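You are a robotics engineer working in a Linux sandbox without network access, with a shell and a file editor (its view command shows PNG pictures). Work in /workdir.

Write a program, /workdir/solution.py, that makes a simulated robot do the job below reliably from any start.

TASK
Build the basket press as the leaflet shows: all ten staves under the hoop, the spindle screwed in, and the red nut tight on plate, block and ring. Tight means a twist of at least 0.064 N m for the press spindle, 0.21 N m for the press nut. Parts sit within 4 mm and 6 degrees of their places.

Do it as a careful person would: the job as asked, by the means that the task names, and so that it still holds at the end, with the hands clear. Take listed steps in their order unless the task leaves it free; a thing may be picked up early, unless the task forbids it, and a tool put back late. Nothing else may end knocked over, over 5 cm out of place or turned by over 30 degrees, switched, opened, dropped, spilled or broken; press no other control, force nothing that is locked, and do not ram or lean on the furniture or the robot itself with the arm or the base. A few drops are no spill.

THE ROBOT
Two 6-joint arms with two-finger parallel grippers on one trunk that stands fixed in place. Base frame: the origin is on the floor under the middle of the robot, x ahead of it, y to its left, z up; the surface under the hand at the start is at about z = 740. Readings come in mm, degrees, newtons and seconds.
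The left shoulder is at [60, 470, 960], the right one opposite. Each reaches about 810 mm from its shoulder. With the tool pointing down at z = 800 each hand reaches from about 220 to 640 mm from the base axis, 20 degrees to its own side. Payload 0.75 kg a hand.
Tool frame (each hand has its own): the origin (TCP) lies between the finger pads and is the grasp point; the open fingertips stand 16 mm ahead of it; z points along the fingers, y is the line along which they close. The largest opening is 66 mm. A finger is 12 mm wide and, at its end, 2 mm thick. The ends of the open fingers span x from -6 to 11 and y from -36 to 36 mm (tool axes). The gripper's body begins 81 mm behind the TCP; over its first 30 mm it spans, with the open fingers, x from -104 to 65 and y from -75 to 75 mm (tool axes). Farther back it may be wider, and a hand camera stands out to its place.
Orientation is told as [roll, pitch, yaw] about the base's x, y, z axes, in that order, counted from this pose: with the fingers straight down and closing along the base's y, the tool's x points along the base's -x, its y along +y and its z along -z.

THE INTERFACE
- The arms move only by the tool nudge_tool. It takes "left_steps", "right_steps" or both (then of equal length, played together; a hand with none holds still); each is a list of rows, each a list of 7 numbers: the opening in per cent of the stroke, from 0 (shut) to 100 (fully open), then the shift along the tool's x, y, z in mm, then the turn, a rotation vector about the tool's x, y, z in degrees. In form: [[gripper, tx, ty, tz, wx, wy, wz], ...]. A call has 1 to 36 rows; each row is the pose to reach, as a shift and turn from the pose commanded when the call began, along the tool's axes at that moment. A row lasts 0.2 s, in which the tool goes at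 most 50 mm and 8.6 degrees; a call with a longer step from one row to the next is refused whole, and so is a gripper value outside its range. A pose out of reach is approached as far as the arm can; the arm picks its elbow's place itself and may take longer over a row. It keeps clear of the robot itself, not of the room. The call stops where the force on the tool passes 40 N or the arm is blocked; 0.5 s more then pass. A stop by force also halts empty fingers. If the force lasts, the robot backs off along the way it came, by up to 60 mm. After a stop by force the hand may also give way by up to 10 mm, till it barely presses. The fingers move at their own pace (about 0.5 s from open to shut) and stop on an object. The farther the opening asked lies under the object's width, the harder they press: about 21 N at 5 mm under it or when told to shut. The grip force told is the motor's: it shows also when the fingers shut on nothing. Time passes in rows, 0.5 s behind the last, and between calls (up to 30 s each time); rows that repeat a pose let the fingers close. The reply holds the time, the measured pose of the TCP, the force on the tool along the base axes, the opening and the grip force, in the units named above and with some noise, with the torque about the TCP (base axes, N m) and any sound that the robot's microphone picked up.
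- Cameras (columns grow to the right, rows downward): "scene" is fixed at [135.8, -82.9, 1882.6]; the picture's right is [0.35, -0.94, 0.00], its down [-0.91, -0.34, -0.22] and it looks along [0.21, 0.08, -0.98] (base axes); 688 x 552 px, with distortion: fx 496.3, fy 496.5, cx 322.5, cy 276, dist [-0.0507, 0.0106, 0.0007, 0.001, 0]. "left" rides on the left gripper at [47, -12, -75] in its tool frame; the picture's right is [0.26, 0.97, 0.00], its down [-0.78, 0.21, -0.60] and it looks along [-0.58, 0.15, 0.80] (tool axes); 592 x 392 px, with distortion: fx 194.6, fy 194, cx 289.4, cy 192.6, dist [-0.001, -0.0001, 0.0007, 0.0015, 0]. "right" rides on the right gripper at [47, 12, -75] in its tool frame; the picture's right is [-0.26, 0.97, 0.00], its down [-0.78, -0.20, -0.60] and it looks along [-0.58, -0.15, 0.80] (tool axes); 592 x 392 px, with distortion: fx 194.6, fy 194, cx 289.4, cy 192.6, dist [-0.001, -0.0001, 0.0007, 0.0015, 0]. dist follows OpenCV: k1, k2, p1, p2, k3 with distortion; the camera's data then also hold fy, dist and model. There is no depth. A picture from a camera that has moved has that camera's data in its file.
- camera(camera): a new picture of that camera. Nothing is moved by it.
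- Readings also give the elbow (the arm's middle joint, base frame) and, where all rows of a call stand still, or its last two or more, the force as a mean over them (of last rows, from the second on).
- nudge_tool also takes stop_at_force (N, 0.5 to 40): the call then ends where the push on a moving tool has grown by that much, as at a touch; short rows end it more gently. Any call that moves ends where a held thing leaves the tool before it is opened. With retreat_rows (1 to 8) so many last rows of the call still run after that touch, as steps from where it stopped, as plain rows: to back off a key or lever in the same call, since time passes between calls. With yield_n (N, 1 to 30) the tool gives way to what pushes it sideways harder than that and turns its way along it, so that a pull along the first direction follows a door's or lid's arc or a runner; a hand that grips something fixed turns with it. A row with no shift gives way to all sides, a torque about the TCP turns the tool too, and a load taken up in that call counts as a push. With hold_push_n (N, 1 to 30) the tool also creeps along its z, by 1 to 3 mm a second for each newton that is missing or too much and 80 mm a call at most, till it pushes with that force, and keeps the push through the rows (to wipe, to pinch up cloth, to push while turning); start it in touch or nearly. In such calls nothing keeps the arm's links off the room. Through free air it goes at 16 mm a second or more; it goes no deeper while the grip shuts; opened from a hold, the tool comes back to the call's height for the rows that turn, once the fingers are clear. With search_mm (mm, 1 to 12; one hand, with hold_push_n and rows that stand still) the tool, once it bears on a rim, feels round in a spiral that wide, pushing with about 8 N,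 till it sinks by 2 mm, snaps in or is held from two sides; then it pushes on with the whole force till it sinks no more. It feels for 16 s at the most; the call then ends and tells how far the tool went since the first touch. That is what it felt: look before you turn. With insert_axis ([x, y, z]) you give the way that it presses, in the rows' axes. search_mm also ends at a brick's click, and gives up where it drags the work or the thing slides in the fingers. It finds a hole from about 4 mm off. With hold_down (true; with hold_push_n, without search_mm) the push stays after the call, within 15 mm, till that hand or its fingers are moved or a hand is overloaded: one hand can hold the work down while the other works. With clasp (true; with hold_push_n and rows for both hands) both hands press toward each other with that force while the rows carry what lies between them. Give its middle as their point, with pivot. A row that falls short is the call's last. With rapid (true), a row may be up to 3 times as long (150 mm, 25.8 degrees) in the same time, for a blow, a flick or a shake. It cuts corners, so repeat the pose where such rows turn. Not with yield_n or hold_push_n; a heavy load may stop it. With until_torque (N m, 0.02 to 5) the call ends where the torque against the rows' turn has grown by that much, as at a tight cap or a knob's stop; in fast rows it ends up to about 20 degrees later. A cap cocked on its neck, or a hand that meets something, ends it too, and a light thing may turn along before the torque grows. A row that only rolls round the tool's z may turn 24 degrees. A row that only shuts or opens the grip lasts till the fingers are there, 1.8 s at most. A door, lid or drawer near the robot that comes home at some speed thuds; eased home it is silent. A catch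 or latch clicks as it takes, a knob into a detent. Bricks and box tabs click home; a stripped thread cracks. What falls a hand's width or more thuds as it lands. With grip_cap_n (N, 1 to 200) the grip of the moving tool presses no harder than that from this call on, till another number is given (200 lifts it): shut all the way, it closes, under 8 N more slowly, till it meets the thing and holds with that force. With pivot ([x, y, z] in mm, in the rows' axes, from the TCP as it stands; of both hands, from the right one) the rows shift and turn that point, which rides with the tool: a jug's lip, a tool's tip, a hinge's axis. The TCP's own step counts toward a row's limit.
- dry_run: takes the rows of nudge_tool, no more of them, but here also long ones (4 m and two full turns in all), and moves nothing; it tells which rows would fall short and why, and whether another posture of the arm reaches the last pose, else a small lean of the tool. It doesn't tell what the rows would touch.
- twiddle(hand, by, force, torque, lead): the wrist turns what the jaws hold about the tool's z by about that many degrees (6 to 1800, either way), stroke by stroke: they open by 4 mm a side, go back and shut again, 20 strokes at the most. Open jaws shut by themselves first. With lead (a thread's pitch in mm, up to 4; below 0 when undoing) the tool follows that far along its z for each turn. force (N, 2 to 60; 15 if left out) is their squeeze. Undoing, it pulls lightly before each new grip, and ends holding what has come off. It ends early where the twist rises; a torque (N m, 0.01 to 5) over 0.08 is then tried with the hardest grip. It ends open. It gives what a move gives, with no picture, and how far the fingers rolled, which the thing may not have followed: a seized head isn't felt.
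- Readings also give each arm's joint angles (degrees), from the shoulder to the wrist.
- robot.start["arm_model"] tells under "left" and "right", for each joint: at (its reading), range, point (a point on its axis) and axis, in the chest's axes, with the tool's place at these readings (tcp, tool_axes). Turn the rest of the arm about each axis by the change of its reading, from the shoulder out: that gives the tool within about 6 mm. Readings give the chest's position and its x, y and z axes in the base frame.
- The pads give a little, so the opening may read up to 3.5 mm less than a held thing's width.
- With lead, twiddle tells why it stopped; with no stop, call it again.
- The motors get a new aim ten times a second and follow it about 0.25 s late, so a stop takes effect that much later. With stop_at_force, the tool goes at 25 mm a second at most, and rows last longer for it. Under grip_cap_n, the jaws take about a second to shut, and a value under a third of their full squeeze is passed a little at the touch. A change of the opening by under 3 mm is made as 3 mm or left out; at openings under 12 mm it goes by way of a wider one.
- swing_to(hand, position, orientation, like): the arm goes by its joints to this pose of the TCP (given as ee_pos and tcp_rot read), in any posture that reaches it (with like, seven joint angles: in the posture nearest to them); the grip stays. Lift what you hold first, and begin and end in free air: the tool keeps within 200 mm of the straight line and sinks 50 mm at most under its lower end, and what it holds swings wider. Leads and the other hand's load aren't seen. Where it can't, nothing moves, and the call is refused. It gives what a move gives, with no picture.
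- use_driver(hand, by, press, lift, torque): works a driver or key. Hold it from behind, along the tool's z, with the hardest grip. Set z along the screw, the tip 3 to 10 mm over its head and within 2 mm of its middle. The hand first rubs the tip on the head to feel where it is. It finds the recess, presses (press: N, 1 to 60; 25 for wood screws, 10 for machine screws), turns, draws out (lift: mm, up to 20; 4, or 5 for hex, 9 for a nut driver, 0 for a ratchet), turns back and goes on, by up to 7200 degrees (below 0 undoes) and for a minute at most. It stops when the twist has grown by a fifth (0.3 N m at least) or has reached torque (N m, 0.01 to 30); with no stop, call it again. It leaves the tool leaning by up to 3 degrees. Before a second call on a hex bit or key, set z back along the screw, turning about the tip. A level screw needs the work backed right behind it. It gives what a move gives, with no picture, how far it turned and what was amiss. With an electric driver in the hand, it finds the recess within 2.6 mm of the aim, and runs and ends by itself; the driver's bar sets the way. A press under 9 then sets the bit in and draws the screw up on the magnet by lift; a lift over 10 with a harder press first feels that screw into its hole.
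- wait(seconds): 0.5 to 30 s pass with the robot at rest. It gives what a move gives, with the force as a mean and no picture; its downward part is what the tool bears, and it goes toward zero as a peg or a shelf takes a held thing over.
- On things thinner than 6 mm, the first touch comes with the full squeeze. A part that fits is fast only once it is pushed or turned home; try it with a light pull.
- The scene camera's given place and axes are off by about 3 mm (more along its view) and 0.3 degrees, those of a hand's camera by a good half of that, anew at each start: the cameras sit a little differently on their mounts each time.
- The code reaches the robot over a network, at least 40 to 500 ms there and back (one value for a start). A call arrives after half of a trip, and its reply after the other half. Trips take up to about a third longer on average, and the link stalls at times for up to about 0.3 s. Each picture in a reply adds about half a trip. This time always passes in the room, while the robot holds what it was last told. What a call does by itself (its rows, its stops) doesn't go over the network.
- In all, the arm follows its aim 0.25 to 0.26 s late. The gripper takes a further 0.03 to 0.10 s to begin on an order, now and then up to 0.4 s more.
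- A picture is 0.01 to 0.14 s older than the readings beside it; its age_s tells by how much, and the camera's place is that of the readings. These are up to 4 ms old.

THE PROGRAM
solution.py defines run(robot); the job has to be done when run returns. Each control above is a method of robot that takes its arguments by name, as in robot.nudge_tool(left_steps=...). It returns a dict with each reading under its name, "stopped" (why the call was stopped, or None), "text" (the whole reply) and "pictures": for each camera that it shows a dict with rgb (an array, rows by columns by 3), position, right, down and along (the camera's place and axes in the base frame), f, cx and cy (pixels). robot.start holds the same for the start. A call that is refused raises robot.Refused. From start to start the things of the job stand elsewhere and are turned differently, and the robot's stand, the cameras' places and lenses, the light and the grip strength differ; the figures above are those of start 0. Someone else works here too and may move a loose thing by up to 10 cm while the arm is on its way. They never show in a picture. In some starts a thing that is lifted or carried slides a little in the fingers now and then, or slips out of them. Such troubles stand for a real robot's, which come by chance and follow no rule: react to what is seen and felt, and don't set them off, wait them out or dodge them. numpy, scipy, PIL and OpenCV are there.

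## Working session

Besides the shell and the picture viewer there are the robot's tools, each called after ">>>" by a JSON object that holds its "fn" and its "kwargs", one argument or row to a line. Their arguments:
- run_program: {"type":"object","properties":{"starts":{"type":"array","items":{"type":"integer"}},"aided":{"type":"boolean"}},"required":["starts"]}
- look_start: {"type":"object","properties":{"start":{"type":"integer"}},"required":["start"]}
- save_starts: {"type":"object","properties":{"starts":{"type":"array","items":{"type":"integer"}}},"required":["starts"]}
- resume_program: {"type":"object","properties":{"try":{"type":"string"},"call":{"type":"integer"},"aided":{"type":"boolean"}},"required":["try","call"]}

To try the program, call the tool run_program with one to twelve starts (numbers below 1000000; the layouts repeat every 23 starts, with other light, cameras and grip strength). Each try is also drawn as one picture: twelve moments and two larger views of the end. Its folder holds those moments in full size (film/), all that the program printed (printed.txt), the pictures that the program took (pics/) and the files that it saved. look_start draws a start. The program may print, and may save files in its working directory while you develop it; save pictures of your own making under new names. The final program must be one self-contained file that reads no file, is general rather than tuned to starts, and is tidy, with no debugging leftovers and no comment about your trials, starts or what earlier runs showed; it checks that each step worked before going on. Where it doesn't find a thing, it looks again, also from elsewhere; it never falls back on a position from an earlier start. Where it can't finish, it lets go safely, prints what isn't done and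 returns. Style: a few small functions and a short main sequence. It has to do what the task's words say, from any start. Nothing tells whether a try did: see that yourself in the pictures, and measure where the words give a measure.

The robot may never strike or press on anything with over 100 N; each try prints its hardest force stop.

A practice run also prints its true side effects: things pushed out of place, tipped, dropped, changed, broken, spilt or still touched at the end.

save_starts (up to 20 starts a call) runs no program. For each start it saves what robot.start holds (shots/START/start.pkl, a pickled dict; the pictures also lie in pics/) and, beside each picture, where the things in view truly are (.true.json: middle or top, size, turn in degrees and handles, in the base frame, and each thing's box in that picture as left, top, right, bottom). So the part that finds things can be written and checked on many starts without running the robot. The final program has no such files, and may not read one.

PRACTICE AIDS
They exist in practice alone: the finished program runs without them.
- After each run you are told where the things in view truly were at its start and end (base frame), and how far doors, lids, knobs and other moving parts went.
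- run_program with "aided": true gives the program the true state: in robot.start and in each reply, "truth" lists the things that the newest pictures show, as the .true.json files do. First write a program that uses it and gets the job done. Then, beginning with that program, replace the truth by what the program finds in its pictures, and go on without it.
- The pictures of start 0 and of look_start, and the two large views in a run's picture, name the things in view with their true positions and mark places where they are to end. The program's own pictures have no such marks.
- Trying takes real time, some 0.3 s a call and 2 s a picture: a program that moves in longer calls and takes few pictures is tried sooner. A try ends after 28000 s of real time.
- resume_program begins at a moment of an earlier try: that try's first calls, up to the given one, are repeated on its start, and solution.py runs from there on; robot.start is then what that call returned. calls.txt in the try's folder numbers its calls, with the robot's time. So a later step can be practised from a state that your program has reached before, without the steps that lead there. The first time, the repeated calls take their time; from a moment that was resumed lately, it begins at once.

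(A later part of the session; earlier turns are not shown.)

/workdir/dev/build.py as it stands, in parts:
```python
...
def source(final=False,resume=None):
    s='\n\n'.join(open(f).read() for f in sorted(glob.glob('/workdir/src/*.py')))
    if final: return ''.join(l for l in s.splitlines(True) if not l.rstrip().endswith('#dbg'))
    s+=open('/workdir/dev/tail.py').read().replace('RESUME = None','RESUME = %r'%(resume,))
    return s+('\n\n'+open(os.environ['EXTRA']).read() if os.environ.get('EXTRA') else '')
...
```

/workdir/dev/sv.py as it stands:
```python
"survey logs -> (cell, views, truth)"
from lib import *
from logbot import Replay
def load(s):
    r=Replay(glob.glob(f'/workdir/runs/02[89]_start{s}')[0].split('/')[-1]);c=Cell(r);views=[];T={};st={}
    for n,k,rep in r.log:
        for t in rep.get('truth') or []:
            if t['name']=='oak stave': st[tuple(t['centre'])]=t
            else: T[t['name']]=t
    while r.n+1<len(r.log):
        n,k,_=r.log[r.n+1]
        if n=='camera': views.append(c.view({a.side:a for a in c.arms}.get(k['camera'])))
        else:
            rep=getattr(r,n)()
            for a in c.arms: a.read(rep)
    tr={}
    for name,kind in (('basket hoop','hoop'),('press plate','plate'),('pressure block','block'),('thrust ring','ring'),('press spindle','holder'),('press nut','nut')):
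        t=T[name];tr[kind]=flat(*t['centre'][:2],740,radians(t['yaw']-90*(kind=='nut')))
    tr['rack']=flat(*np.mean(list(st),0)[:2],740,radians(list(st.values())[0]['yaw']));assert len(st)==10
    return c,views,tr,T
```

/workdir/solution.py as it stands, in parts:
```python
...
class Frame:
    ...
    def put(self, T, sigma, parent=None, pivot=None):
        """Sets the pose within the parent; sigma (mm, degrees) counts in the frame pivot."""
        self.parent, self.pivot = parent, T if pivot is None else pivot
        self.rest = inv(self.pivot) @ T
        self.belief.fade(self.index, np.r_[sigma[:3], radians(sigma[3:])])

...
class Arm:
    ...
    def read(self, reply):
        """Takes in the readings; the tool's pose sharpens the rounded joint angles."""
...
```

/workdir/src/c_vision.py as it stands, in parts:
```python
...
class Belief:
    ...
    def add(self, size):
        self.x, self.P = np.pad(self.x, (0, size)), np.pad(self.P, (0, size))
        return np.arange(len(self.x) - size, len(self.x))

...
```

```bash
cd /workdir; cat src/g_install.py src/g_recover.py src/h_screw.py src/i_main.py
```

```text
# ---------------------------------------------------------------- getting a part to its seat

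class Ghost(namedtuple('Ghost', 'kind depth T')):
    """A part as it would stand somewhere."""

    def pose(self):
        return self.T


Work = namedtuple('Work', 'thing seat')


def pocket(cell, k):
    return Seat(cell.the('base'), POCKETS[k], evenly(2), 18, (0, 5, 9))


def table_spots(cell, kind):
    spots = [flat(x, y, TABLE) for y in (0, 70, -70, 140, -140, 250, -250) for x in (360, 300, 420)]
    return [Seat(None, T, evenly(24), 0, (1,)) for T in spots
            if all(t.body.distance(tf(inv(t.pose()) @ T, BODIES[kind].cloud), 30) > 25 for t in cell.standing())]


def stopovers(cell, kind):
    """Free places where a part can stand for a while."""
    if kind == 'spindle':
        return [Seat(cell.the('holder'), flat(0, 0, 6), evenly(24), 34, (0, 8))]
    if kind == 'stave':
        seats = [Seat(cell.the('rack'), S, evenly(2), 18, (0, 5, 9)) for S in SLOTS]
        seats += [pocket(cell, k) for k in range(5 if len(cell.fitted) < 5 else 10)]
        staves = [t for t in cell.standing() if t.kind == kind]
        return [seat for seat in seats
                if all(t.body.distance(tf(inv(t.pose()) @ seat.pose(), t.body.cloud), 2) > 1 and not seat.under(t) for t in staves)]
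    return table_spots(cell, kind)


def next_move(cell, things, seat):
    """A plan for one of the things, and where it ends: on the seat or, if that is too awkward, half way."""
    kind, arms = things[0].kind, [arm for arm in cell.arms if not arm.held]
    grips = GRIPS[kind] + FALLEN_GRIPS.get(kind, []) * (not all(thing.upright() for thing in things))
    grips = [g._replace(cost=g.cost + 6 * sum(g.tool is failed.tool for failed in cell.failed_grips)) for g in grips]
    plan, end = choose(cell, things, seat, grips, arms), seat
    ideal = choose(cell, [], seat, GRIPS[kind], arms) if plan.cost > 12 else plan
    least = plan.cost - 10
    if len(arms) == 2 and ideal.cost < least:
        if kind == 'spindle' and things[0].upright():
            first = choose(cell, things, OFFER, PASSING_GRIPS, [cell.other(ideal.arm)])
            return (first, OFFER) if first.cost < least else (plan, seat)
        for stop in islice(stopovers(cell, kind), 12):
            second = choose(cell, [Ghost(kind, stop.mouth, stop.pose())], seat, GRIPS[kind], arms)
            first = choose(cell, things, stop, grips, arms) if second.cost < least else second
            if max(first.cost, second.cost) < least:
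                plan, end, least = first, stop, max(first.cost, second.cost) - 2
    return plan, end


def plan_move(cell, things, seat):
    """As next_move; a part that has gone astray comes first if it can be got at."""
    astray = [t for t in things if t.parent in (None, cell.the('base'))]
    groups = (astray, 0), ([t for t in things if t not in astray], 25)
    moves = [(*next_move(cell, group, seat), wait) for group, wait in groups if group]
    moves = [move for move in moves if move[0].arm]
    if not moves:
        cell.work = Work((astray or things)[0], seat)
        raise Trouble(f'neither hand can bring the {things[0].kind} to its place')
    return min(moves, key=lambda move: move[0].cost + move[2])[:2]


def install(cell, kind, seat):
    """Brings a part of that kind onto the seat, unless one stands there."""
    things = [t for t in cell.every(kind) if t not in cell.fitted]
    for _ in range(5):
        for thing in (t for t in things if t.parent is seat.parent and seat.under(t)):
            cell.fitted.append(thing)
            cell.work, cell.failed_grips = None, []
            return
        plan, end = plan_move(cell, things, seat)
        say('plan', kind, describe(plan), 'to', 'seat' if end is seat else end.pose()[:3, 3], now(cell))  #dbg
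        (thing, tool), arm = plan.take.choice, plan.arm
        things, cell.work, unsure = [thing], Work(thing, end), kind == 'spindle' or not thing.upright()
        cell.failed_grips.append(plan.grip)
        pick(cell, arm, plan.grip, thing, tool)
        if end is OFFER:
            travel(cell, arm, arm.link.solve(plan.give.poses[0]))
        else:
            if unsure:
                show(cell, arm, plan.grip)
            place(cell, arm, plan.grip, end, plan.give.choice)
        cell.failed_grips.pop()
    raise Trouble(f'the {kind} is not in its place')
# ---------------------------------------------------------------- after a mishap

def lose(thing):
    if thing.lost_at is None:
        thing.lost_at = np.r_[thing.middle()[:2], TABLE + 40]
    thing.put(NOWHERE, ON_TABLE)


def let_go(cell, arm):
    """Opens the fingers a little and draws them out. Where a part that they held has got to is not known."""
    if arm.held:
        lose(arm.held)
    arm.held = None
    if arm.opening == 0:
        arm.grip(arm.width + 10)
    leave(cell, arm)


def put_away(cell, arm):
    """Sets down what the hand holds in the easiest free place, or else by feel on the table."""
    thing = arm.held
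    grip = Grip(inv(thing.local()), arm.width, min(arm.width + 10, OPEN), 0)

    def effort(seat):
        return best_end(cell, arm, grip, seat).cost + 10 * (seat.parent is cell.the('base'))

    with suppress(Trouble):
        show(cell, arm, grip)
    for seat in sorted(stopovers(cell, thing.kind), key=effort)[:2]:
        with suppress(Trouble):
            if arm.held and arm.width > EMPTY:
                place(cell, arm, grip, seat)
    if arm.held and arm.width > EMPTY:
        end = min((best_end(cell, arm, grip, seat) for seat in table_spots(cell, thing.kind)), key=lambda end: end.cost)
        if not end.poses:
            raise Trouble(f'no room to put the {thing.kind} down')
        approach(cell, arm, end.poses[1], 12)
        descend(arm, (end.poses[0] @ thing.local())[:3, 3] - 12 * UP, TABLE)


def free_hands(cell):
    for arm in sorted(cell.arms, key=lambda arm: arm.held is not None):
        if arm.held and arm.width > EMPTY and (cell.work.seat is OFFER or not cell.work.seat.under(arm.held)):
            put_away(cell, arm)
        let_go(cell, arm)


def resting_places(cell, thing, seat, views):
    """Where a lost part may be, as arguments of put: in a seat close by, or, if it is long, anyhow."""
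    for spot in [seat] + stopovers(cell, thing.kind):
        if spot.parent and norm((spot.pose()[:3, 3] - thing.lost_at)[:2]) < 60:
            for angle in radians(range(0, 180, 20 if thing.kind == 'nut' else 180)):
                thing.depth = spot.mouth
                yield spot.local @ flat(0, 0, 0, angle), np.multiply(IN_SEAT[thing.kind], (1, 1, 5, 3, 1, 20 if thing.kind == 'nut' else 1)), spot.parent
    if thing.kind in FALLEN_GRIPS:
        thing.put(NOWHERE, ON_TABLE)
        for T, flip in product(islice(toppled(cell, thing, views), 6), (0, pi)[:1 + (thing.kind == 'spindle')]):
            yield T @ pose(rot(0, flip)) @ pose(p=-thing.body.middle), (2.5, 2.5, .5, .3, .3, 2), None, pose(p=T[:3, 3])


def search(cell, thing, seat):
    """Looks for a lost part around the place where it was last, and then around the likeliest place."""
    views, target = [], thing.lost_at
    for needed in (.68, .55):
        views += look_around(cell, target)
        share = guess(views, thing, resting_places(cell, thing, seat, views))
        say('  searched %.2f' % share, thing.parent and thing.parent.kind, thing.middle(), thing.pose()[2, :3], truth(cell, thing))  #dbg
        if share > needed:
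            thing.lost_at, thing.depth = None, thing.depth if thing.parent else 0
            return
        target = thing.middle() if share > SEEN else target
        lose(thing)
    if thing.kind not in FALLEN_GRIPS:
        survey(cell, [thing])
        thing.lost_at, thing.depth = None, 0


def recover(cell):
    """Frees the hands, and makes sure where the part in work is and what it stands in."""
    free_hands(cell)
    if cell.work:
        thing, seat = cell.work
        if thing.lost_at is None:
            stand = thing.parent or thing
            views = inspect(cell, [thing, stand])
            if stand.kind not in ('base', *FALLEN_GRIPS) and refit(views, cell.kit(stand), [stand]) < SEEN + .1:
                survey(cell, [stand])
            elif refit(views, [thing], [thing]) < SEEN + .1:
                lose(thing)
        if thing.lost_at is not None:
            search(cell, thing, seat)
        cell.work = None
# ---------------------------------------------------------------- screwing

PITCH = 2.
SPINDLE_TWIST = .064                                  # N m
NUT_PUSH = 10.                                        # N on a wing, which makes .38 N m
SPINDLE_HOME, NUT_HOME = FLOOR - 10, FLOOR + 120      # heights of their feet over the table when tight
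NUT_PLAY = (.3, .3, 1, .2, .2, 12)                     # how well its place is known after a stroke
CRANK, WING = 38., 17.5                               # where a finger pushes on a wing: radius and height
FIRST, LAST = radians(275), radians(45)               # bearings between which a stroke on the nut runs


def axle_seat(cell, height, mouth=0, drops=(0,), sweep=0):
    return Seat(cell.the('base'), flat(0, 0, FLOOR + height), evenly(24), mouth, drops, radians(sweep))


def height_of(cell, thing):
    return (inv(cell.the('base').pose()) @ thing.pose())[2, 3]


def widest_stroke(cell, spindle):
    """Hand, grip and directions of the fingers (falling) for the longest stroke on the spindle."""
    best = (-np.inf,)
    for arm in cell.arms:
        space, ahead = Space(cell, arm, [REST[cell.other(arm).side]]), heading(spindle.pose()[:3, 3] - SHOULDER[arm.side])
        for grip in GRIPS['spindle']:
            run = []
            for angle in ahead + radians(np.arange(90, -91, -5)):
                q = arm.link.solve(flat(*spindle.pose()[:3, 3], angle) @ grip.tool)
                run = run[-20:] + [angle] if strain(q) < 12 and space.gap(q, grip.spread, 6) > 5 else []
                if len(run) - grip.cost / 2 > best[0] and (
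                        not run or space.way_out(flat(*spindle.pose()[:3, 3], run[len(run) // 2]) @ grip.tool, grip.spread, 45) is not None):
                    best = len(run) - grip.cost / 2, arm, grip, run
    if len(best[3]) < 7:
        raise Trouble('neither hand can turn the spindle')
    return best[1:]


def screw_spindle(cell, spindle):
    """Turns the spindle stroke by stroke till it is down and the jaws slip on it."""
    arm, grip, angles = widest_stroke(cell, spindle)
    say('strokes', arm.side, len(angles) * 5 - 5, describe(Plan(0, arm, grip, None, None)), now(cell))  #dbg
    base, middle, due = cell.the('base'), angles[len(angles) // 2], (height_of(cell, spindle) - SPINDLE_HOME) / PITCH
    angles, twists = np.linspace(angles[0], angles[-1], len(angles) // 3 + 1), []

    def tool(angle):
        return flat(*spindle.pose()[:3, 3], angle) @ grip.tool

    def direction():
        return middle + (heading((arm.link.pose() @ inv(grip.tool))[:, 0]) - middle + pi) % (2 * pi) - pi

    reach_for(cell, arm, spindle, inv(spindle.pose()) @ tool(middle), grip.spread)
    while not twists or due > .5 or due > -1.7 and min(twists[-2:]) < np.median(twists) + SPINDLE_TWIST:
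        arm.trace([tool(angle) for angle in angles[::-1] if angle > direction()] or [tool(angles[0])])
        arm.settle(np.zeros(3), tool(angles[0])[:3, 3], 2.5)
        close_on(arm, grip, 'spindle')
        first = direction()
        arm.trace([tool(angle) for angle in angles[1:]])
        due -= (first - direction()) / (2 * pi)
        spindle.put(flat(0, 0, SPINDLE_HOME + PITCH * max(due, 0)), IN_SEAT['spindle'], base)
        twists.append(arm.torque[2])
        say('  stroke %.2f' % due, arm.width, arm.force, arm.torque, truth(cell, spindle))  #dbg
        arm.grip(grip.spread)
    arm.trace([tool(angle) for angle in angles[::-1] if angle < middle] + [tool(middle)])
    leave(cell, arm)
    confirm(cell, spindle, axle_seat(cell, SPINDLE_HOME - FLOOR), 0, [arm])


class Crank(namedtuple('Crank', 'arm ahead tilt')):
    """A way to push the nut's wings round with shut fingers. Bearings count from the direction ahead."""

    def tool(self, nut, bearing, lift=0.):
        azimuth = self.ahead + np.interp(bearing, (LAST, FIRST), radians([-22, 28]))
        at = nut.pose()[:3, 3] + rot(2, self.ahead + bearing) @ (CRANK, 0, lift)
        return pose(p=at) @ pinch(azimuth, self.tilt + self.tilt / 8 * cos(bearing), 0, WING)

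    def bearing(self, nut):
        """Where the fingers cross the height of the wings."""
        tool = self.arm.link.pose()
        at = tf(tool @ inv(pinch(heading(tool[:, 2]), np.arccos(-tool[2, 2]), 0, WING)), np.zeros(3))
        return (heading(at - nut.pose()[:3, 3]) - self.ahead) % (2 * pi)


def best_crank(cell, nut):
    best, least = None, np.inf
    for arm in cell.arms:
        space = Space(cell, arm, [REST[cell.other(arm).side]], [nut])
        for turn, tilt in product(range(-30, 31, 10), range(15, 66, 5)):
            crank = Crank(arm, heading(nut.pose()[:3, 3] - SHOULDER[arm.side]) + radians(turn), radians(tilt))
            postures = [arm.link.solve(crank.tool(nut, b, lift)) for b in np.linspace(LAST, FIRST, 9) for lift in (-12, 42)]
            cost = max(map(strain, postures)) + ((tilt - 25) / 8) ** 2
            if cost < least and min(space.gap(q, 0, 5) for q in postures[::2]) > 3:
                best, least = crank, cost
    if best is None:
        raise Trouble('neither hand can turn the nut')
    return best


def push_wing(crank, nut, bearings, drag):
    """Pushes on step by step, and straight ahead where the nut holds the fingers back. Returns whether it is tight.

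    drag gathers, by bearing, the push that the joints' friction feigns while the nut turns freely.
    """
    arm, push = crank.arm, 0
    try:
        for bearing in bearings:
            arm.trace([crank.tool(nut, bearing + radians(a)) for a in (7.5, 0)])
            for _ in range(12):
                at = crank.bearing(nut)
                onward = -rot(2, crank.ahead + at)[:, 1]
                if at < bearing + radians(10):
                    drag[bearing] = min(drag.get(bearing, np.inf), -arm.force @ onward)
                    break
                push = max(push, -arm.force @ onward - np.interp(at, *zip(*sorted(drag.items()))))
                say('  push %.0f lag %.0f %.1f net %.1f' % (np.degrees(bearing), np.degrees(at - bearing), -arm.force @ onward, push), truth(arm.cell, nut))  #dbg
                if push > NUT_PUSH:
                    return True
                if at < bearing + radians(20):
                    break
                arm.shift(7 * onward)
    except Trouble:
        if push < .75 * NUT_PUSH:
            raise
        return True
    return False


def screw_nut(cell, nut):
    """Pushes the nut's wings round, half a turn a stroke, till it is tight."""
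    crank, base = best_crank(cell, nut), cell.the('base')
    arm, steps, drag = crank.arm, np.arange(LAST, FIRST, radians(15))[::-1], {0: 7., 2 * pi: 7.}
    say('crank', arm.side, np.degrees(crank[1:]), now(cell))  #dbg
    park(cell, cell.other(arm))
    leave(cell, arm)
    arm.grip(0)
    approach(cell, arm, crank.tool(nut, LAST, 42), 6)
    arm.line(crank.tool(nut, LAST, 42))
    for _ in range(24):
        places = [(nut.local() @ flat(0, 0, 0, a), NUT_PLAY, base) for a in radians(range(0, 180, 20))]
        if guess(sight(cell, [arm], base, nut)[0], nut, places, .65) < SEEN:
            raise Trouble('the nut is not where it was')
        entry = FIRST - (FIRST - radians(40) + crank.ahead - heading(nut.pose()[:, 0])) % pi
        height, bearings = height_of(cell, nut) - NUT_HOME, steps[steps < entry - .05]
        say('  entry %.0f height %.1f' % (np.degrees(entry), height), truth(cell, nut))  #dbg
        arm.trace([crank.tool(nut, b, 42) for b in np.linspace(LAST, entry, 9)] + [crank.tool(nut, entry, h) for h in (28, 14, 0)])
        if height > 3.5:
            arm.trace([crank.tool(nut, b) for b in bearings[:-1]])
        tight = push_wing(crank, nut, bearings[-1:] if height > 3.5 else bearings, drag)
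        finger = crank.bearing(nut)
        arm.trace([crank.tool(nut, min(finger + .25, FIRST), h) for h in (0, 14, 28, 42)])
        yaw = crank.ahead + finger - radians(18) - heading(base.pose()[:, 0])
        nut.put(flat(0, 0, NUT_HOME + max(height - PITCH / 2, 0), yaw), NUT_PLAY, base)
        if tight:
            break
    if not tight:
        raise Trouble('the nut is not tight')
    confirm(cell, nut, axle_seat(cell, NUT_HOME - FLOOR), yaw, [arm])
# ---------------------------------------------------------------- the job

PATIENCE = 6                      # mishaps in a row after which a step is given up


def set_staves(cell, pockets):
    """Fills these pockets in the order that leaves most room for the last ones."""
    staves = [t for t in cell.every('stave') if t not in cell.fitted]
    order, left = [], [k for k in pockets if not any(map(pocket(cell, k).under, cell.fitted))]

    def cost_as_last(k):
        fences = cell.fences
        cell.fences = fences + [(BODIES['stave'], pocket(cell, j).pose()) for j in left if j != k]
        costs = [choose(cell, [], pocket(cell, k), GRIPS['stave'], [arm]).cost + 12 * far[arm] for arm in cell.arms]
        cell.fences = fences
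        return min(costs)

    far = {arm: choose(cell, staves, None, GRIPS['stave'], [arm]).cost > 20 for arm in cell.arms}
    while left:
        order.insert(0, min(left, key=cost_as_last))
        left.remove(order[0])
    for k in order:
        say('POCKET', k, mark(cell))  #dbg
        install(cell, 'stave', pocket(cell, k))


def hoop_seat(cell):
    return Seat(cell.the('base'), flat(0, 0, FLOOR + 85, radians(-72)), evenly(10), 15, (2, 5, 8))


def centre_hoop(cell):
    """The staves have play in their pockets; shifts the hoop to the middle if they lean."""
    hoop = cell.the('hoop')
    for _ in range(3):
        if norm(hoop.local()[:2, 3]) < 2.6:
            return
        _, arm, grip, take, _ = choose(cell, [hoop], None, GRIPS['hoop'], cell.arms)
        if arm is None:
            break
        reach_for(cell, arm, *take.choice, grip.spread)
        close_on(arm, grip, 'hoop')
        arm.settle(np.zeros(3), arm.link.pose()[:3, 3] + hoop_seat(cell).pose()[:3, 3] - hoop.pose()[:3, 3])
        arm.grip(grip.spread)
        leave(cell, arm)
        for thing in cell.fitted:
            thing.loosen(1)
        confirm(cell, hoop, hoop_seat(cell), 0, [arm] + post(cell, cell.other(arm), [hoop]))
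    if norm(hoop.local()[:2, 3]) > 4:
        print('The hoop may sit too far off the middle.')


STEPS = {
    'finding the parts': find_parts,
    'the first five staves': lambda cell: set_staves(cell, range(5)),
    'the other five staves': lambda cell: set_staves(cell, range(5, 10)),
    'the hoop': lambda cell: install(cell, 'hoop', hoop_seat(cell)),
    'centring the hoop': centre_hoop,
    'starting the spindle': lambda cell: install(cell, 'spindle', axle_seat(cell, -1, 1, (0,), 70)),
    'screwing the spindle in': lambda cell: screw_spindle(cell, cell.the('spindle')),
    'the plate': lambda cell: install(cell, 'plate', axle_seat(cell, 0, 136, (3, 12, 20, 28, 36))),
    'the block': lambda cell: install(cell, 'block', axle_seat(cell, 88, 48, (3, 10, 18))),
    'the ring': lambda cell: install(cell, 'ring', axle_seat(cell, 110, 26, (3, 8))),
    'starting the nut': lambda cell: install(cell, 'nut', axle_seat(cell, 132.5, 3.5, (0,), 45)),
    'tightening the nut': lambda cell: screw_nut(cell, cell.the('nut')),
}


def attempt(cell, step):
    """Does a step, going on with it after a mishap for as long as that gets anywhere. Returns whether it is done."""
    mishaps = []
    while mishaps.count(len(cell.fitted)) < PATIENCE:
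        try:
            if mishaps:
                recover(cell)
            STEPS[step](cell)
            return True
        except Trouble as trouble:
            print(f'Trouble with {step}: {trouble}.')
            say('TROUBLE', trouble, mark(cell))  #dbg
            mishaps.append(len(cell.fitted))
    return False


def stand_down(cell):
    """Sets down what is still held and takes the hands away."""
    with suppress(Trouble):
        free_hands(cell)
    for arm in cell.arms:
        with suppress(Trouble):
            park(cell, arm)


def run(robot):
    cell, undone = Cell(robot), list(STEPS)
    cell, undone = resumed(cell, undone)  #dbg
    say('STEP', undone[0], mark(cell, undone))  #dbg
    while undone and attempt(cell, undone[0]):
        undone.pop(0)
        say('STEP', undone[:1], mark(cell, undone))  #dbg
    stand_down(cell)
    print('Not done: ' + ', '.join(undone) if undone else 'The press is built.')
```

```bash
cd /workdir; cat dev/build.py dev/tail.py dev/dry.py dev/fake.py dev/lib.py dev/ed.py dev/o.py
```

```text
"build.py [final | RUN CALL] ; env EXTRA=file appended"
import glob,sys,re,os
def source(final=False,resume=None):
    s='\n\n'.join(open(f).read() for f in sorted(glob.glob('/workdir/src/*.py')))
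    if final: return ''.join(l for l in s.splitlines(True) if not l.rstrip().endswith('#dbg'))
    s+=open('/workdir/dev/tail.py').read().replace('RESUME = None','RESUME = %r'%(resume,))
    return s+('\n\n'+open(os.environ['EXTRA']).read() if os.environ.get('EXTRA') else '')
if __name__=='__main__':
    a=sys.argv[1:]
    s=source(a==['final'],(a[0],int(a[1])) if len(a)==2 else None);compile(s,'solution.py','exec')
    open('/workdir/solution.py','w').write(s);print(len(s.splitlines()),'lines')


# ================================================================ development only
import pickle, sys, types, time, os, traceback
np.set_printoptions(suppress=True, linewidth=200, precision=1)
RESUME = None
OUT, LOG = [], []


def say(*a):
    if not OUT:
        OUT.append(open('o.txt', 'w'))
    print('%4d' % LOG[0].n if LOG else '', *a, file=OUT[0], flush=True)


def err(A, B):
    E = inv(B) @ A
    return np.r_[E[:3, 3], np.degrees(rotvec(E[:3, :3]))]


def now(cell):
    return 't=%.0f cpu=%.0f' % (cell.robot.time, time.process_time())


def truth(cell, thing):
    name = dict(ring='thrust', holder='spindle', rack='stave holder', stave='oak').get(thing.kind, thing.kind)
    c = tf(thing.pose(), thing.body.middle)
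    found = [t for t in cell.robot.truth if name in t['name']]
    if not found:
        return ''
    t = min(found, key=lambda t: norm(t['centre'] - c))
    return 'TRUE %s yaw %.0f tilt %s (mine %s)' % (np.array(t['centre']), t['yaw'], t['tilt'], c - t['centre'])


def describe(p):
    if p.arm is None:
        return 'NONE'
    R = p.grip.tool
    text = '%s%.0f/w%.0f/t%.0f/z%.0f' % (p.arm.side[0].upper(), p.cost, p.grip.width, np.degrees(np.arctan2(-R[2, 0], -R[2, 2])), R[2, 3])
    return text + ('/d%d' % p.give.choice[1] if p.give and p.give.choice else '')


def register():
    module = sys.modules['prog'] = types.ModuleType('prog')
    for k, v in list(globals().items()):
        if isinstance(v, type) and v.__module__.split('.')[0] not in ('scipy', 'numpy', 'itertools', 'functools', 'collections', 'contextlib'):
            v.__module__ = 'prog'
            setattr(module, k, v)


def mark(cell, undone=None):
    if undone is not None:
        cell.undone = undone
    robot, cell.robot = cell.robot, None
    register()
    pickle.dump(cell, open('ck%04d.pkl' % robot.n, 'wb'))
    cell.robot = robot
    robot.save()
    return now(cell)


def resumed(cell, undone):
    if RESUME:
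        register()
        robot, cell = cell.robot, pickle.load(open('/workdir/runs/%s/ck%04d.pkl' % RESUME, 'rb'))
        cell.robot, robot.n, undone = robot, RESUME[1], cell.undone
        for thing in cell.things:
            thing.body = BODIES[thing.kind]
        if hasattr(robot.robot, 'adopt'):
            robot.robot.adopt(cell)
    return cell, undone


class Log:
    def __init__(s, robot):
        s.robot, s.start, s.Refused, s.n, s.time, s.truth = robot, dict(robot.start), robot.Refused, 0, 0, []
        if RESUME:
            s.start = pickle.load(open('/workdir/runs/%s/start.pkl' % RESUME[0], 'rb'))
        pickle.dump(s.start, open('start.pkl', 'wb'))
        s.log = []

    def __getattr__(s, name):
        def call(**k):
            try:
                r = getattr(s.robot, name)(**k)
            except s.robot.Refused as e:
                s.log.append((s.n, name, k, {'refused': str(e)}))
                say('REFUSED', name, e)
                raise
            s.n += 1
            s.time, s.truth = r.get('time', s.time), r.get('truth') or s.truth
            for cam, p in r.get('pictures', {}).items():
                p['tag'] = (cam, s.n)
            s.log.append((s.n, name, k, {**r, 'pictures': {c: {**p, 'rgb': None} for c, p in r.get('pictures', {}).items()}}))
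            odd = [l for l in r.get('text', '').split('\n') if l and not l.startswith(('left', 'right', 'time', 'chest', 'taken', 'stops so far'))]
            if odd or r.get('stopped'):
                say('  REPLY', name, r.get('stopped'), [l for l in odd if l != r.get('stopped')])
            return r
        return call

    def save(s):
        pickle.dump(s.log, open('log.pkl', 'wb'))


job = run


def run(robot):
    LOG[:] = [Log(robot)]
    try:
        job(LOG[0])
    except Exception:
        say(traceback.format_exc())
        raise
    finally:
        say('END t=%.0f cpu=%.0f' % (LOG[0].time, time.process_time()))
        LOG[0].save()
"whole job on the kinematic stand-in, with perfect vision: dry.py starts"
import lib,os,time,io
from lib import *
from fake import Fake
from sv import load
os.makedirs('/tmp/fake',exist_ok=True)
WIDTH=lambda:0
class Bot(Fake):
    def nudge_tool(s,until_torque=None,**k):
        r=super().nudge_tool(**k);s.strokes=getattr(s,'strokes',0)+bool(until_torque)
        return r
def one(n):
    d=f'/tmp/fake/{n}';os.makedirs(d,exist_ok=True);os.chdir(d);lib.OUT.clear();bot=Bot(n)
    sys.modules['lib']=lib
    P=json.load(open('/workdir/dev/places.json'))[str(n)]
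    def find(cell,thing,views): thing.put(flat(*P[thing.kind][:2],740,P[thing.kind][2]),ON_TABLE);return True
    lib.find=find;lib.print=lambda *a,**k:print(*a,**k) if k or a[0].startswith('Stopped') else None;lib.refit=lambda *a:1.;lib.mark=lambda *a:''
    def close_on(arm,grip,name): bot.hold=lambda h:grip.width-1 if h==arm.side else bot.w[h];arm.grip(0);bot.hold=lambda h:bot.w[h] if any(a.side==h and (a.held or name=='spindle' and a.cell.undone_[0].startswith('screwing')) for a in arm.cell.arms) or bot.fresh(h) else 0.
    bot.hold=lambda h:0.
    def close_on(arm,grip,name):
        arm.grip(0);bot.w[arm.side]=arm.width=grip.width-1;bot.hold=lambda h:bot.w[h]
    lib.close_on=close_on
    st=lib.start_thread0=getattr(lib,'start_thread0',lib.start_thread)
    def start_thread(cell,arm,seat,angle,*a):
        st(cell,arm,seat,angle,*a);arm.line(seat.pose(0,angle-seat.sweep)@inv(arm.held.local()));return True
    lib.start_thread=start_thread
    sn=lib.screw_nut0=getattr(lib,'screw_nut0',lib.screw_nut);pw=lib.pw0=getattr(lib,'pw0',lib.push_wing)
    def screw_nut(cell,nut): bot.hold=lambda h:0.;sn(cell,nut)
    lib.screw_nut=screw_nut
    lib.push_wing=lambda crank,nut,*b:pw(crank,nut,*b) or height_of(crank.arm.cell,nut)<NUT_HOME+.1
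    t=time.time();lib.run(bot)
    L=open('o.txt').read().split('\n')
    print(n,'calls',bot.n,'cpu %.0f'%(time.time()-t),' '.join(re.sub(r' t=.*','',l[5:]).replace('plan ','').replace(' to seat','').replace('stave ','').replace('POCKET ','#').replace('/d0','').replace('/w10','').replace('/w28','e') for l in [re.sub(r'/z\d+| to \[(\d+)\S* +(-?\d+).*\]',lambda m:'>%s,%s'%m.groups() if m[1] else '',l) for l in L] if l[5:].startswith(('plan','TROUBLE','strokes','crank','POCKET'))),flush=True)
import re
for n in map(int,sys.argv[1:]):
    try: one(n)
    except Exception: traceback.print_exc()
"kinematic stand-in: ideal play, blank pictures"
from lib import *
class Fake:
    class Refused(Exception): pass
    def __init__(s,start=0):
        s.start=r=pickle.load(open(f'/workdir/shots/{start}/start.pkl','rb'));s.q={};s.c={};s.w={};s.mount={};s.t=0;s.n=0;s.pics=0;s.hold=lambda h:10.
        for h in SHOULDER:
            s.q[h]=radians(np.delete(r[h+'_joint angles'],2))*JOINT_SIGN[h];s.c[h]=s.q[h]-sag(h,s.q[h])[0];s.w[h]=66.
            s.mount[h]=inv(fk(h,s.q[h]))@camera_pose(r['pictures'][h])
    def reply(s):
        r={'stopped':None,'text':'','time':s.t};s.n+=1
        for h in SHOULDER:
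            T=fk(h,s.q[h]);r[h+'_ee_pos']=T[:3,3].tolist();r[h+'_tcp_rot']=Rotation.from_matrix(T[:3,:3]@DOWNWARD).as_euler('xyz',degrees=True).tolist()
            r[h+'_joint angles']=np.insert(np.degrees(s.q[h]*JOINT_SIGN[h]),2,0).tolist();r[h+'_gripper_width']=s.w[h];r[h+'_contact_force']=r[h+'_wrist_torque']=[0,0,0]
        return r
    def go(s,h,T):
        c=ik(h,T)
        if c is None: print('FAKE: out of reach');return
        s.c[h]=c;m,b=sag(h,s.q[h]);m,b=sag(h,c+m);s.q[h]=np.clip(s.q[h],c+m-b,c+m+b)
    def swing_to(s,hand,position,orientation,like):
        s.go(hand,pose(Rotation.from_euler('xyz',orientation,degrees=True).as_matrix()@DOWNWARD,position));s.t+=2.2;return s.reply()
    def nudge_tool(s,left_steps=None,right_steps=None,**k):
        for h,rows in (('left',left_steps),('right',right_steps)):
            if rows:
                assert len(rows)<=36;json.dumps(rows);json.dumps(k);A=P=fk(h,s.c[h])
                for r in rows:
                    T=A@twist(np.r_[r[1:4],radians(r[4:])]);E=inv(P)@T;assert 0<=r[0]<=100
                    if norm(E[:3,3])>50 or norm(rotvec(E[:3,:3]))>radians(8.6): raise s.Refused('long row')
                    s.go(h,T);P=T;s.w[h]=r[0]*.66 if r[0]>0 else s.hold(h)
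                s.t+=.2*len(rows)+.8
        return s.reply()
    def wait(s,seconds): s.t+=seconds;return s.reply()
    def camera(s,camera):
        p=dict(s.start['pictures'][camera]);p['rgb']=p['rgb']*0;s.pics+=1;s.t+=.4
        if camera!='scene':
            C=fk(camera,s.q[camera])@s.mount[camera];p.update(position=C[:3,3],right=C[:3,0],down=C[:3,1],along=C[:3,2])
        return {'pictures':{camera:p}}
if __name__=='__main__':
    import runpy,os,time;os.makedirs('/tmp/fake',exist_ok=True);os.chdir('/tmp/fake');f=Fake(int(sys.argv[1]) if sys.argv[1:] else 0);t=time.time()
    runpy.run_path('/workdir/solution.py')['run'](f);print('calls',f.n,'pics',f.pics,'sim',f.t,'cpu',time.time()-t)
import glob,sys,pickle,json
for f in sorted(glob.glob('/workdir/src/*.py')): exec(compile(open(f).read(),f,'exec'),globals())
exec(compile(open('/workdir/dev/tail.py').read(),'/workdir/dev/tail.py','exec'),globals())
np.set_printoptions(suppress=True,linewidth=200,precision=2)
from sheet import sheet
def paint(rgb,polys,scale=3,box=None,gamma=.7,dots=None):
    im=((rgb/255.)**gamma*255).astype(np.uint8);x0,y0,x1,y1=box or (0,0,im.shape[1],im.shape[0])
    im=cv2.resize(im[y0:y1,x0:x1],None,fx=scale,fy=scale,interpolation=cv2.INTER_CUBIC)
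    f=lambda uv:(((np.clip(uv,-3000,3000)-[x0,y0]+.5)*scale-.5)*16).astype(np.int32)
    for c,ls in polys:
        for uv in ls: cv2.polylines(im,[f(uv)],False,c,1,cv2.LINE_AA,4)
    for c,ps in dots or []:
        for p in f(np.array(ps).reshape(-1,2)): cv2.circle(im,(int(p[0]),int(p[1])),14,c,-1,cv2.LINE_AA,4)
    return im
import re
def sub(f,a,b):
    p='/workdir/src/'+f;s=open(p).read();assert s.count(a)==1,(f,a,s.count(a));open(p,'w').write(s.replace(a,b))
def cut(f,start,end,new):
    p='/workdir/src/'+f;s=open(p).read();i=s.index(start);j=s.index(end,i) if end else len(s);open(p,'w').write(s[:i]+new+s[j:])
"o.py RUN first last [exclude regex]: compact log"
import sys,re
run,a,b=sys.argv[1],int(sys.argv[2]),int(sys.argv[3]);ex=sys.argv[4] if len(sys.argv)>4 else 'down \\[|leave|approach'
out=[];last=None
for l in open(run if '/' in run else f'/workdir/runs/{run}/o.txt'):
    m=re.match(r'\s*(\d+) (.*)',l)
    if not m: out.append(l.rstrip());continue
    n,t=int(m[1]),m[2]
    if not a<=n<=b or re.search(ex,t): continue
    t=re.sub(r'\s+',' ',t).strip().replace('[ ','[').replace(' ]',']').replace('. ',' ').replace('.]',']').replace('-0 ','0 ').replace('TRUE ','T').replace('fit ','').replace('(mine ','m').replace('])',']')
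    t=re.sub(r' t=\d+ cpu=\d+','',t);t=re.sub(r'(?<![\d.])0\.(\d\d)',r'.\1',t);t=re.sub(r' ([lrs])\d+:[.\d]+/',r' \1',t)
    if n==last: out[-1]+=' | '+t
    else: out.append(f'{n} {t}')
    last=n
print('\n'.join(o[:330] for o in out))
```

```bash
cd /workdir; export OMP_NUM_THREADS=1 OPENBLAS_NUM_THREADS=1
python3 - <<'E'
s=open('dev/dry.py').read()
s=s.replace("a[0].startswith('Stopped') else None;","a[0].startswith(('Trouble','Not done')) else None;lib.guess=lambda v,t,places,*a:(t.put(*next(iter(places))),1.)[1];")
open('dev/dry.py','w').write(s)
E
python3 dev/build.py; python3 -m pyflakes solution.py 2>&1 | head; (timeout 550 python3 dev/dry.py 2 > /tmp/d2.txt 2>&1 &  timeout 550 python3 dev/dry.py 16 > /tmp/d16.txt 2>&1; wait); head -c 2500 /tmp/d2.txt /tmp/d16.txt
```

```text
2259 lines
python3.13: No module named pyflakes
==> /tmp/d2.txt <==
2 calls 654 cpu 75 #0  L10e/t50 #4  L4e/t20 #3  L2/t20 #1  L1/t30 #2  L2/t20 #9  L2/t20>485,35 R4/t50 #8  L2/t20>485,35 R2/t40 #7  L2/t40 #6  L1/t30 #5  L2/t20 hoop R10/w16/t40/d8 spindle R2/w13/t70>380,0 spindle L1/w13/t40 strokes left 100 L0/w13/t40 plate R9/w42/t50/d28 block R7/w52/t40/d3 ring R7/w36/t40/d8 nut L2/w30/t30 crank left [-42.07  40.  ]

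==> /tmp/d16.txt <==
16 calls 735 cpu 89 #0  L8/t50>639,20 R41/w30/t60 #3  L5e/t40 #4  L12e/t30/d9 #1  L8/t50 #2  L5/t40/d5 #9  L8/t50/d9>537,-13 R5/t50 #7  L5/t40>548,-46 R4e/t40 #8  L8/t50/d9>537,-13 R5/t40/d5 #5  L9/t50/d9 #6  L11/t50/d9 hoop R10/w16/t40/d8 spindle R5/w13/t50 strokes right 70 R0/w13/t50 plate R8/w42/t50/d28 block R4/w52/t40/d3 ring R10/w36/t40/d8 nut R9/w30/t50 crank right [40.57 55.  ]
```

```bash
cd /workdir; cat > dev/lint.py <<'E'
"undefined and unused global names, long lines in the final build"
import ast,builtins,symtable,sys
sys.path.insert(0,'/workdir/dev')
from build import source
s=source(True);top=symtable.symtable(s,'s','exec')
defined={x.get_name() for x in top.get_symbols() if x.is_assigned() or x.is_imported() or x.is_namespace()}
used=set()
def walk(t):
    for x in t.get_symbols():
        if x.is_referenced() and (x.is_global() or t is top): used.add(x.get_name())
        if t is not top and x.is_local() and not x.is_referenced() and t.get_type()=='function' and x.get_name()!='_' and not any(x.get_name() in [y.get_name() for y in c.get_symbols()] for c in t.get_children()): print('unused local',t.get_name(),x.get_name())
    for c in t.get_children(): walk(c)
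walk(top)
print('undefined',used-defined-set(dir(builtins)));print('unused',defined-used)
tree=ast.parse(s);attrs={n.attr for n in ast.walk(tree) if isinstance(n,ast.Attribute)}
print('unused methods',[f.name for c in tree.body if isinstance(c,ast.ClassDef) for f in c.body if isinstance(f,ast.FunctionDef) and f.name not in attrs and not f.name.startswith('__')])
L=s.splitlines();print(len(L),'lines; over 120:',sum(len(l)>120 for l in L))
E
python3 dev/lint.py; cat dev/x_drop.py | head -40; ls runs | tail -30
```

```text
unused local edges eye
unused local box inner
unused local __init__ levels
unused local edges a
unused local genexpr .0
unused local outline corners
unused local nut_body across
unused local fingers opening
unused local genexpr .0
unused local pieces at
unused local genexpr .0
unused local in_sight pad
unused local fit_all things
unused local fit_all least
unused local fit_all share
unused local genexpr .0
unused local every kind
unused local joint_path at
unused local __init__ without
unused local way_out home
unused local genexpr .0
unused local genexpr .0
unused local family width
unused local family spread
unused local family low
unused local family level
unused local family cost
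unused local family azimuth
unused local family y
unused local lying width
unused local lying spread
unused local lying roll
unused local lying low
unused local gives grip
unused local gives T
unused local genexpr .0
unused local genexpr .0
unused local genexpr .0
unused local genexpr .0
unused local genexpr .0
unused local __init__ screens
unused local genexpr .0
unused local genexpr .0
unused local genexpr .0
unused local genexpr .0
unused local plan_edges eye
unused local genexpr .0
unused local genexpr .0
unused local genexpr .0
unused local genexpr .0
unused local candidates points
unused local candidates view
unused local genexpr .0
unused local genexpr .0
unused local genexpr .0
unused local survey views
unused local genexpr .0
unused local genexpr .0
unused local sight without
unused local genexpr .0
unused local wiggle angle
unused local wiggle hand
unused local start_thread cell
unused local start_thread eyes
unused local start_thread hand
unused local table_spots cell
unused local genexpr .0
unused local stopovers staves
unused local genexpr .0
unused local genexpr .0
unused local genexpr .0
unused local genexpr .0
unused local genexpr .0
unused local genexpr .0
unused local set_staves staves
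unused local cost_as_last k
undefined set()
unused {'POCKET_RADIUS', 'run'}
unused methods []
2105 lines; over 120: 28
def drops(cell):
    rng = np.random.default_rng(int(abs(cell.the('rack').pose()[:2, 3].sum()) * 1000))
    for mode in rng.permutation(['rim', 'rim', 'air', 'base']):
        staves = [t for t in cell.things if t.kind == 'stave' and t.parent is cell.the('rack')]
        try:
            plan = choose(cell, [staves[i] for i in rng.permutation(len(staves))[:3]], None, GRIPS['stave'], cell.arms)
            if plan.arm is None:
                continue
            arm, thing = plan.arm, plan.take.choice[0]
            origin = thing.pose()
            try:
                pick(cell, arm, plan.grip, *plan.take.choice)
                T = shifted(origin, np.r_[rng.normal(size=2) * 6, 30]) if mode == 'rim' else None
                if T is None:
                    at = cell.the('base').pose()[:3, 3] + np.r_[rng.normal(size=2) * 35, 85] if mode == 'base' else np.array([rng.uniform(380, 520), origin[1, 3] + rng.uniform(-150, 0), rng.uniform(860, 900)])
                    T = pose(origin[:3, :3], at)
                    flip = min((np.eye(4), flat(0, 0, 0, pi)), key=lambda F: turned(T @ F, thing.pose()))
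                    travel(cell, arm, arm.link.solve(T @ flip @ inv(thing.local())))
                else:
                    arm.line(pose(thing.pose()[:3, :3], T[:3, 3]) @ inv(thing.local()))
            except (Trouble, TypeError) as trouble:
                say('TROUBLE', trouble)
            target = np.r_[thing.pose()[:2, 3], TABLE + 30]
            arm.grip(arm.width + 20)
            arm.held = None
            thing.put(NOWHERE, ON_TABLE)
            arm.slide(arm.link.pose()[:3, 3], 40 * UP)
            arm.line(shifted(arm.link.pose(), 40 * UP))
            cell.fences.append(UNSEEN)
            try:
                views = look_around(cell, target)
            finally:
                cell.fences.pop()
            robot, cell.robot = cell.robot, None
            register()
            for v in views:
                v.image = None
            pickle.dump((cell, views, thing, target, robot.truth, str(mode)), open('drop%04d.pkl' % robot.n, 'wb'))
            cell.robot = robot
            say('DROPPED', mode, target, len(views), [(t['centre'], t['yaw'], t['tilt']) for t in robot.truth if 'oak' in t['name'] and (t['tilt'] > 5 or abs(t['centre'][2] - 800) > 2)])
030_start17
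030_start8
031_start0
031_start1
031_start17
031_start21
031_start3
031_start8
032_start0
032_start5
033_start0
033_start5
034_start28
034_start31
034_start33
034_start44
035_start24
035_start25
035_start26
035_start27
035_start29
035_start30
035_start32
035_start39
036_start47
036_start50
036_start54
036_start57
036_start60
036_start64
```

```bash
cd /workdir; sed -i "/unused local/d" dev/lint.py; python3 dev/build.py; cp -r src /tmp/src_bak_5
```

```text
2259 lines
```

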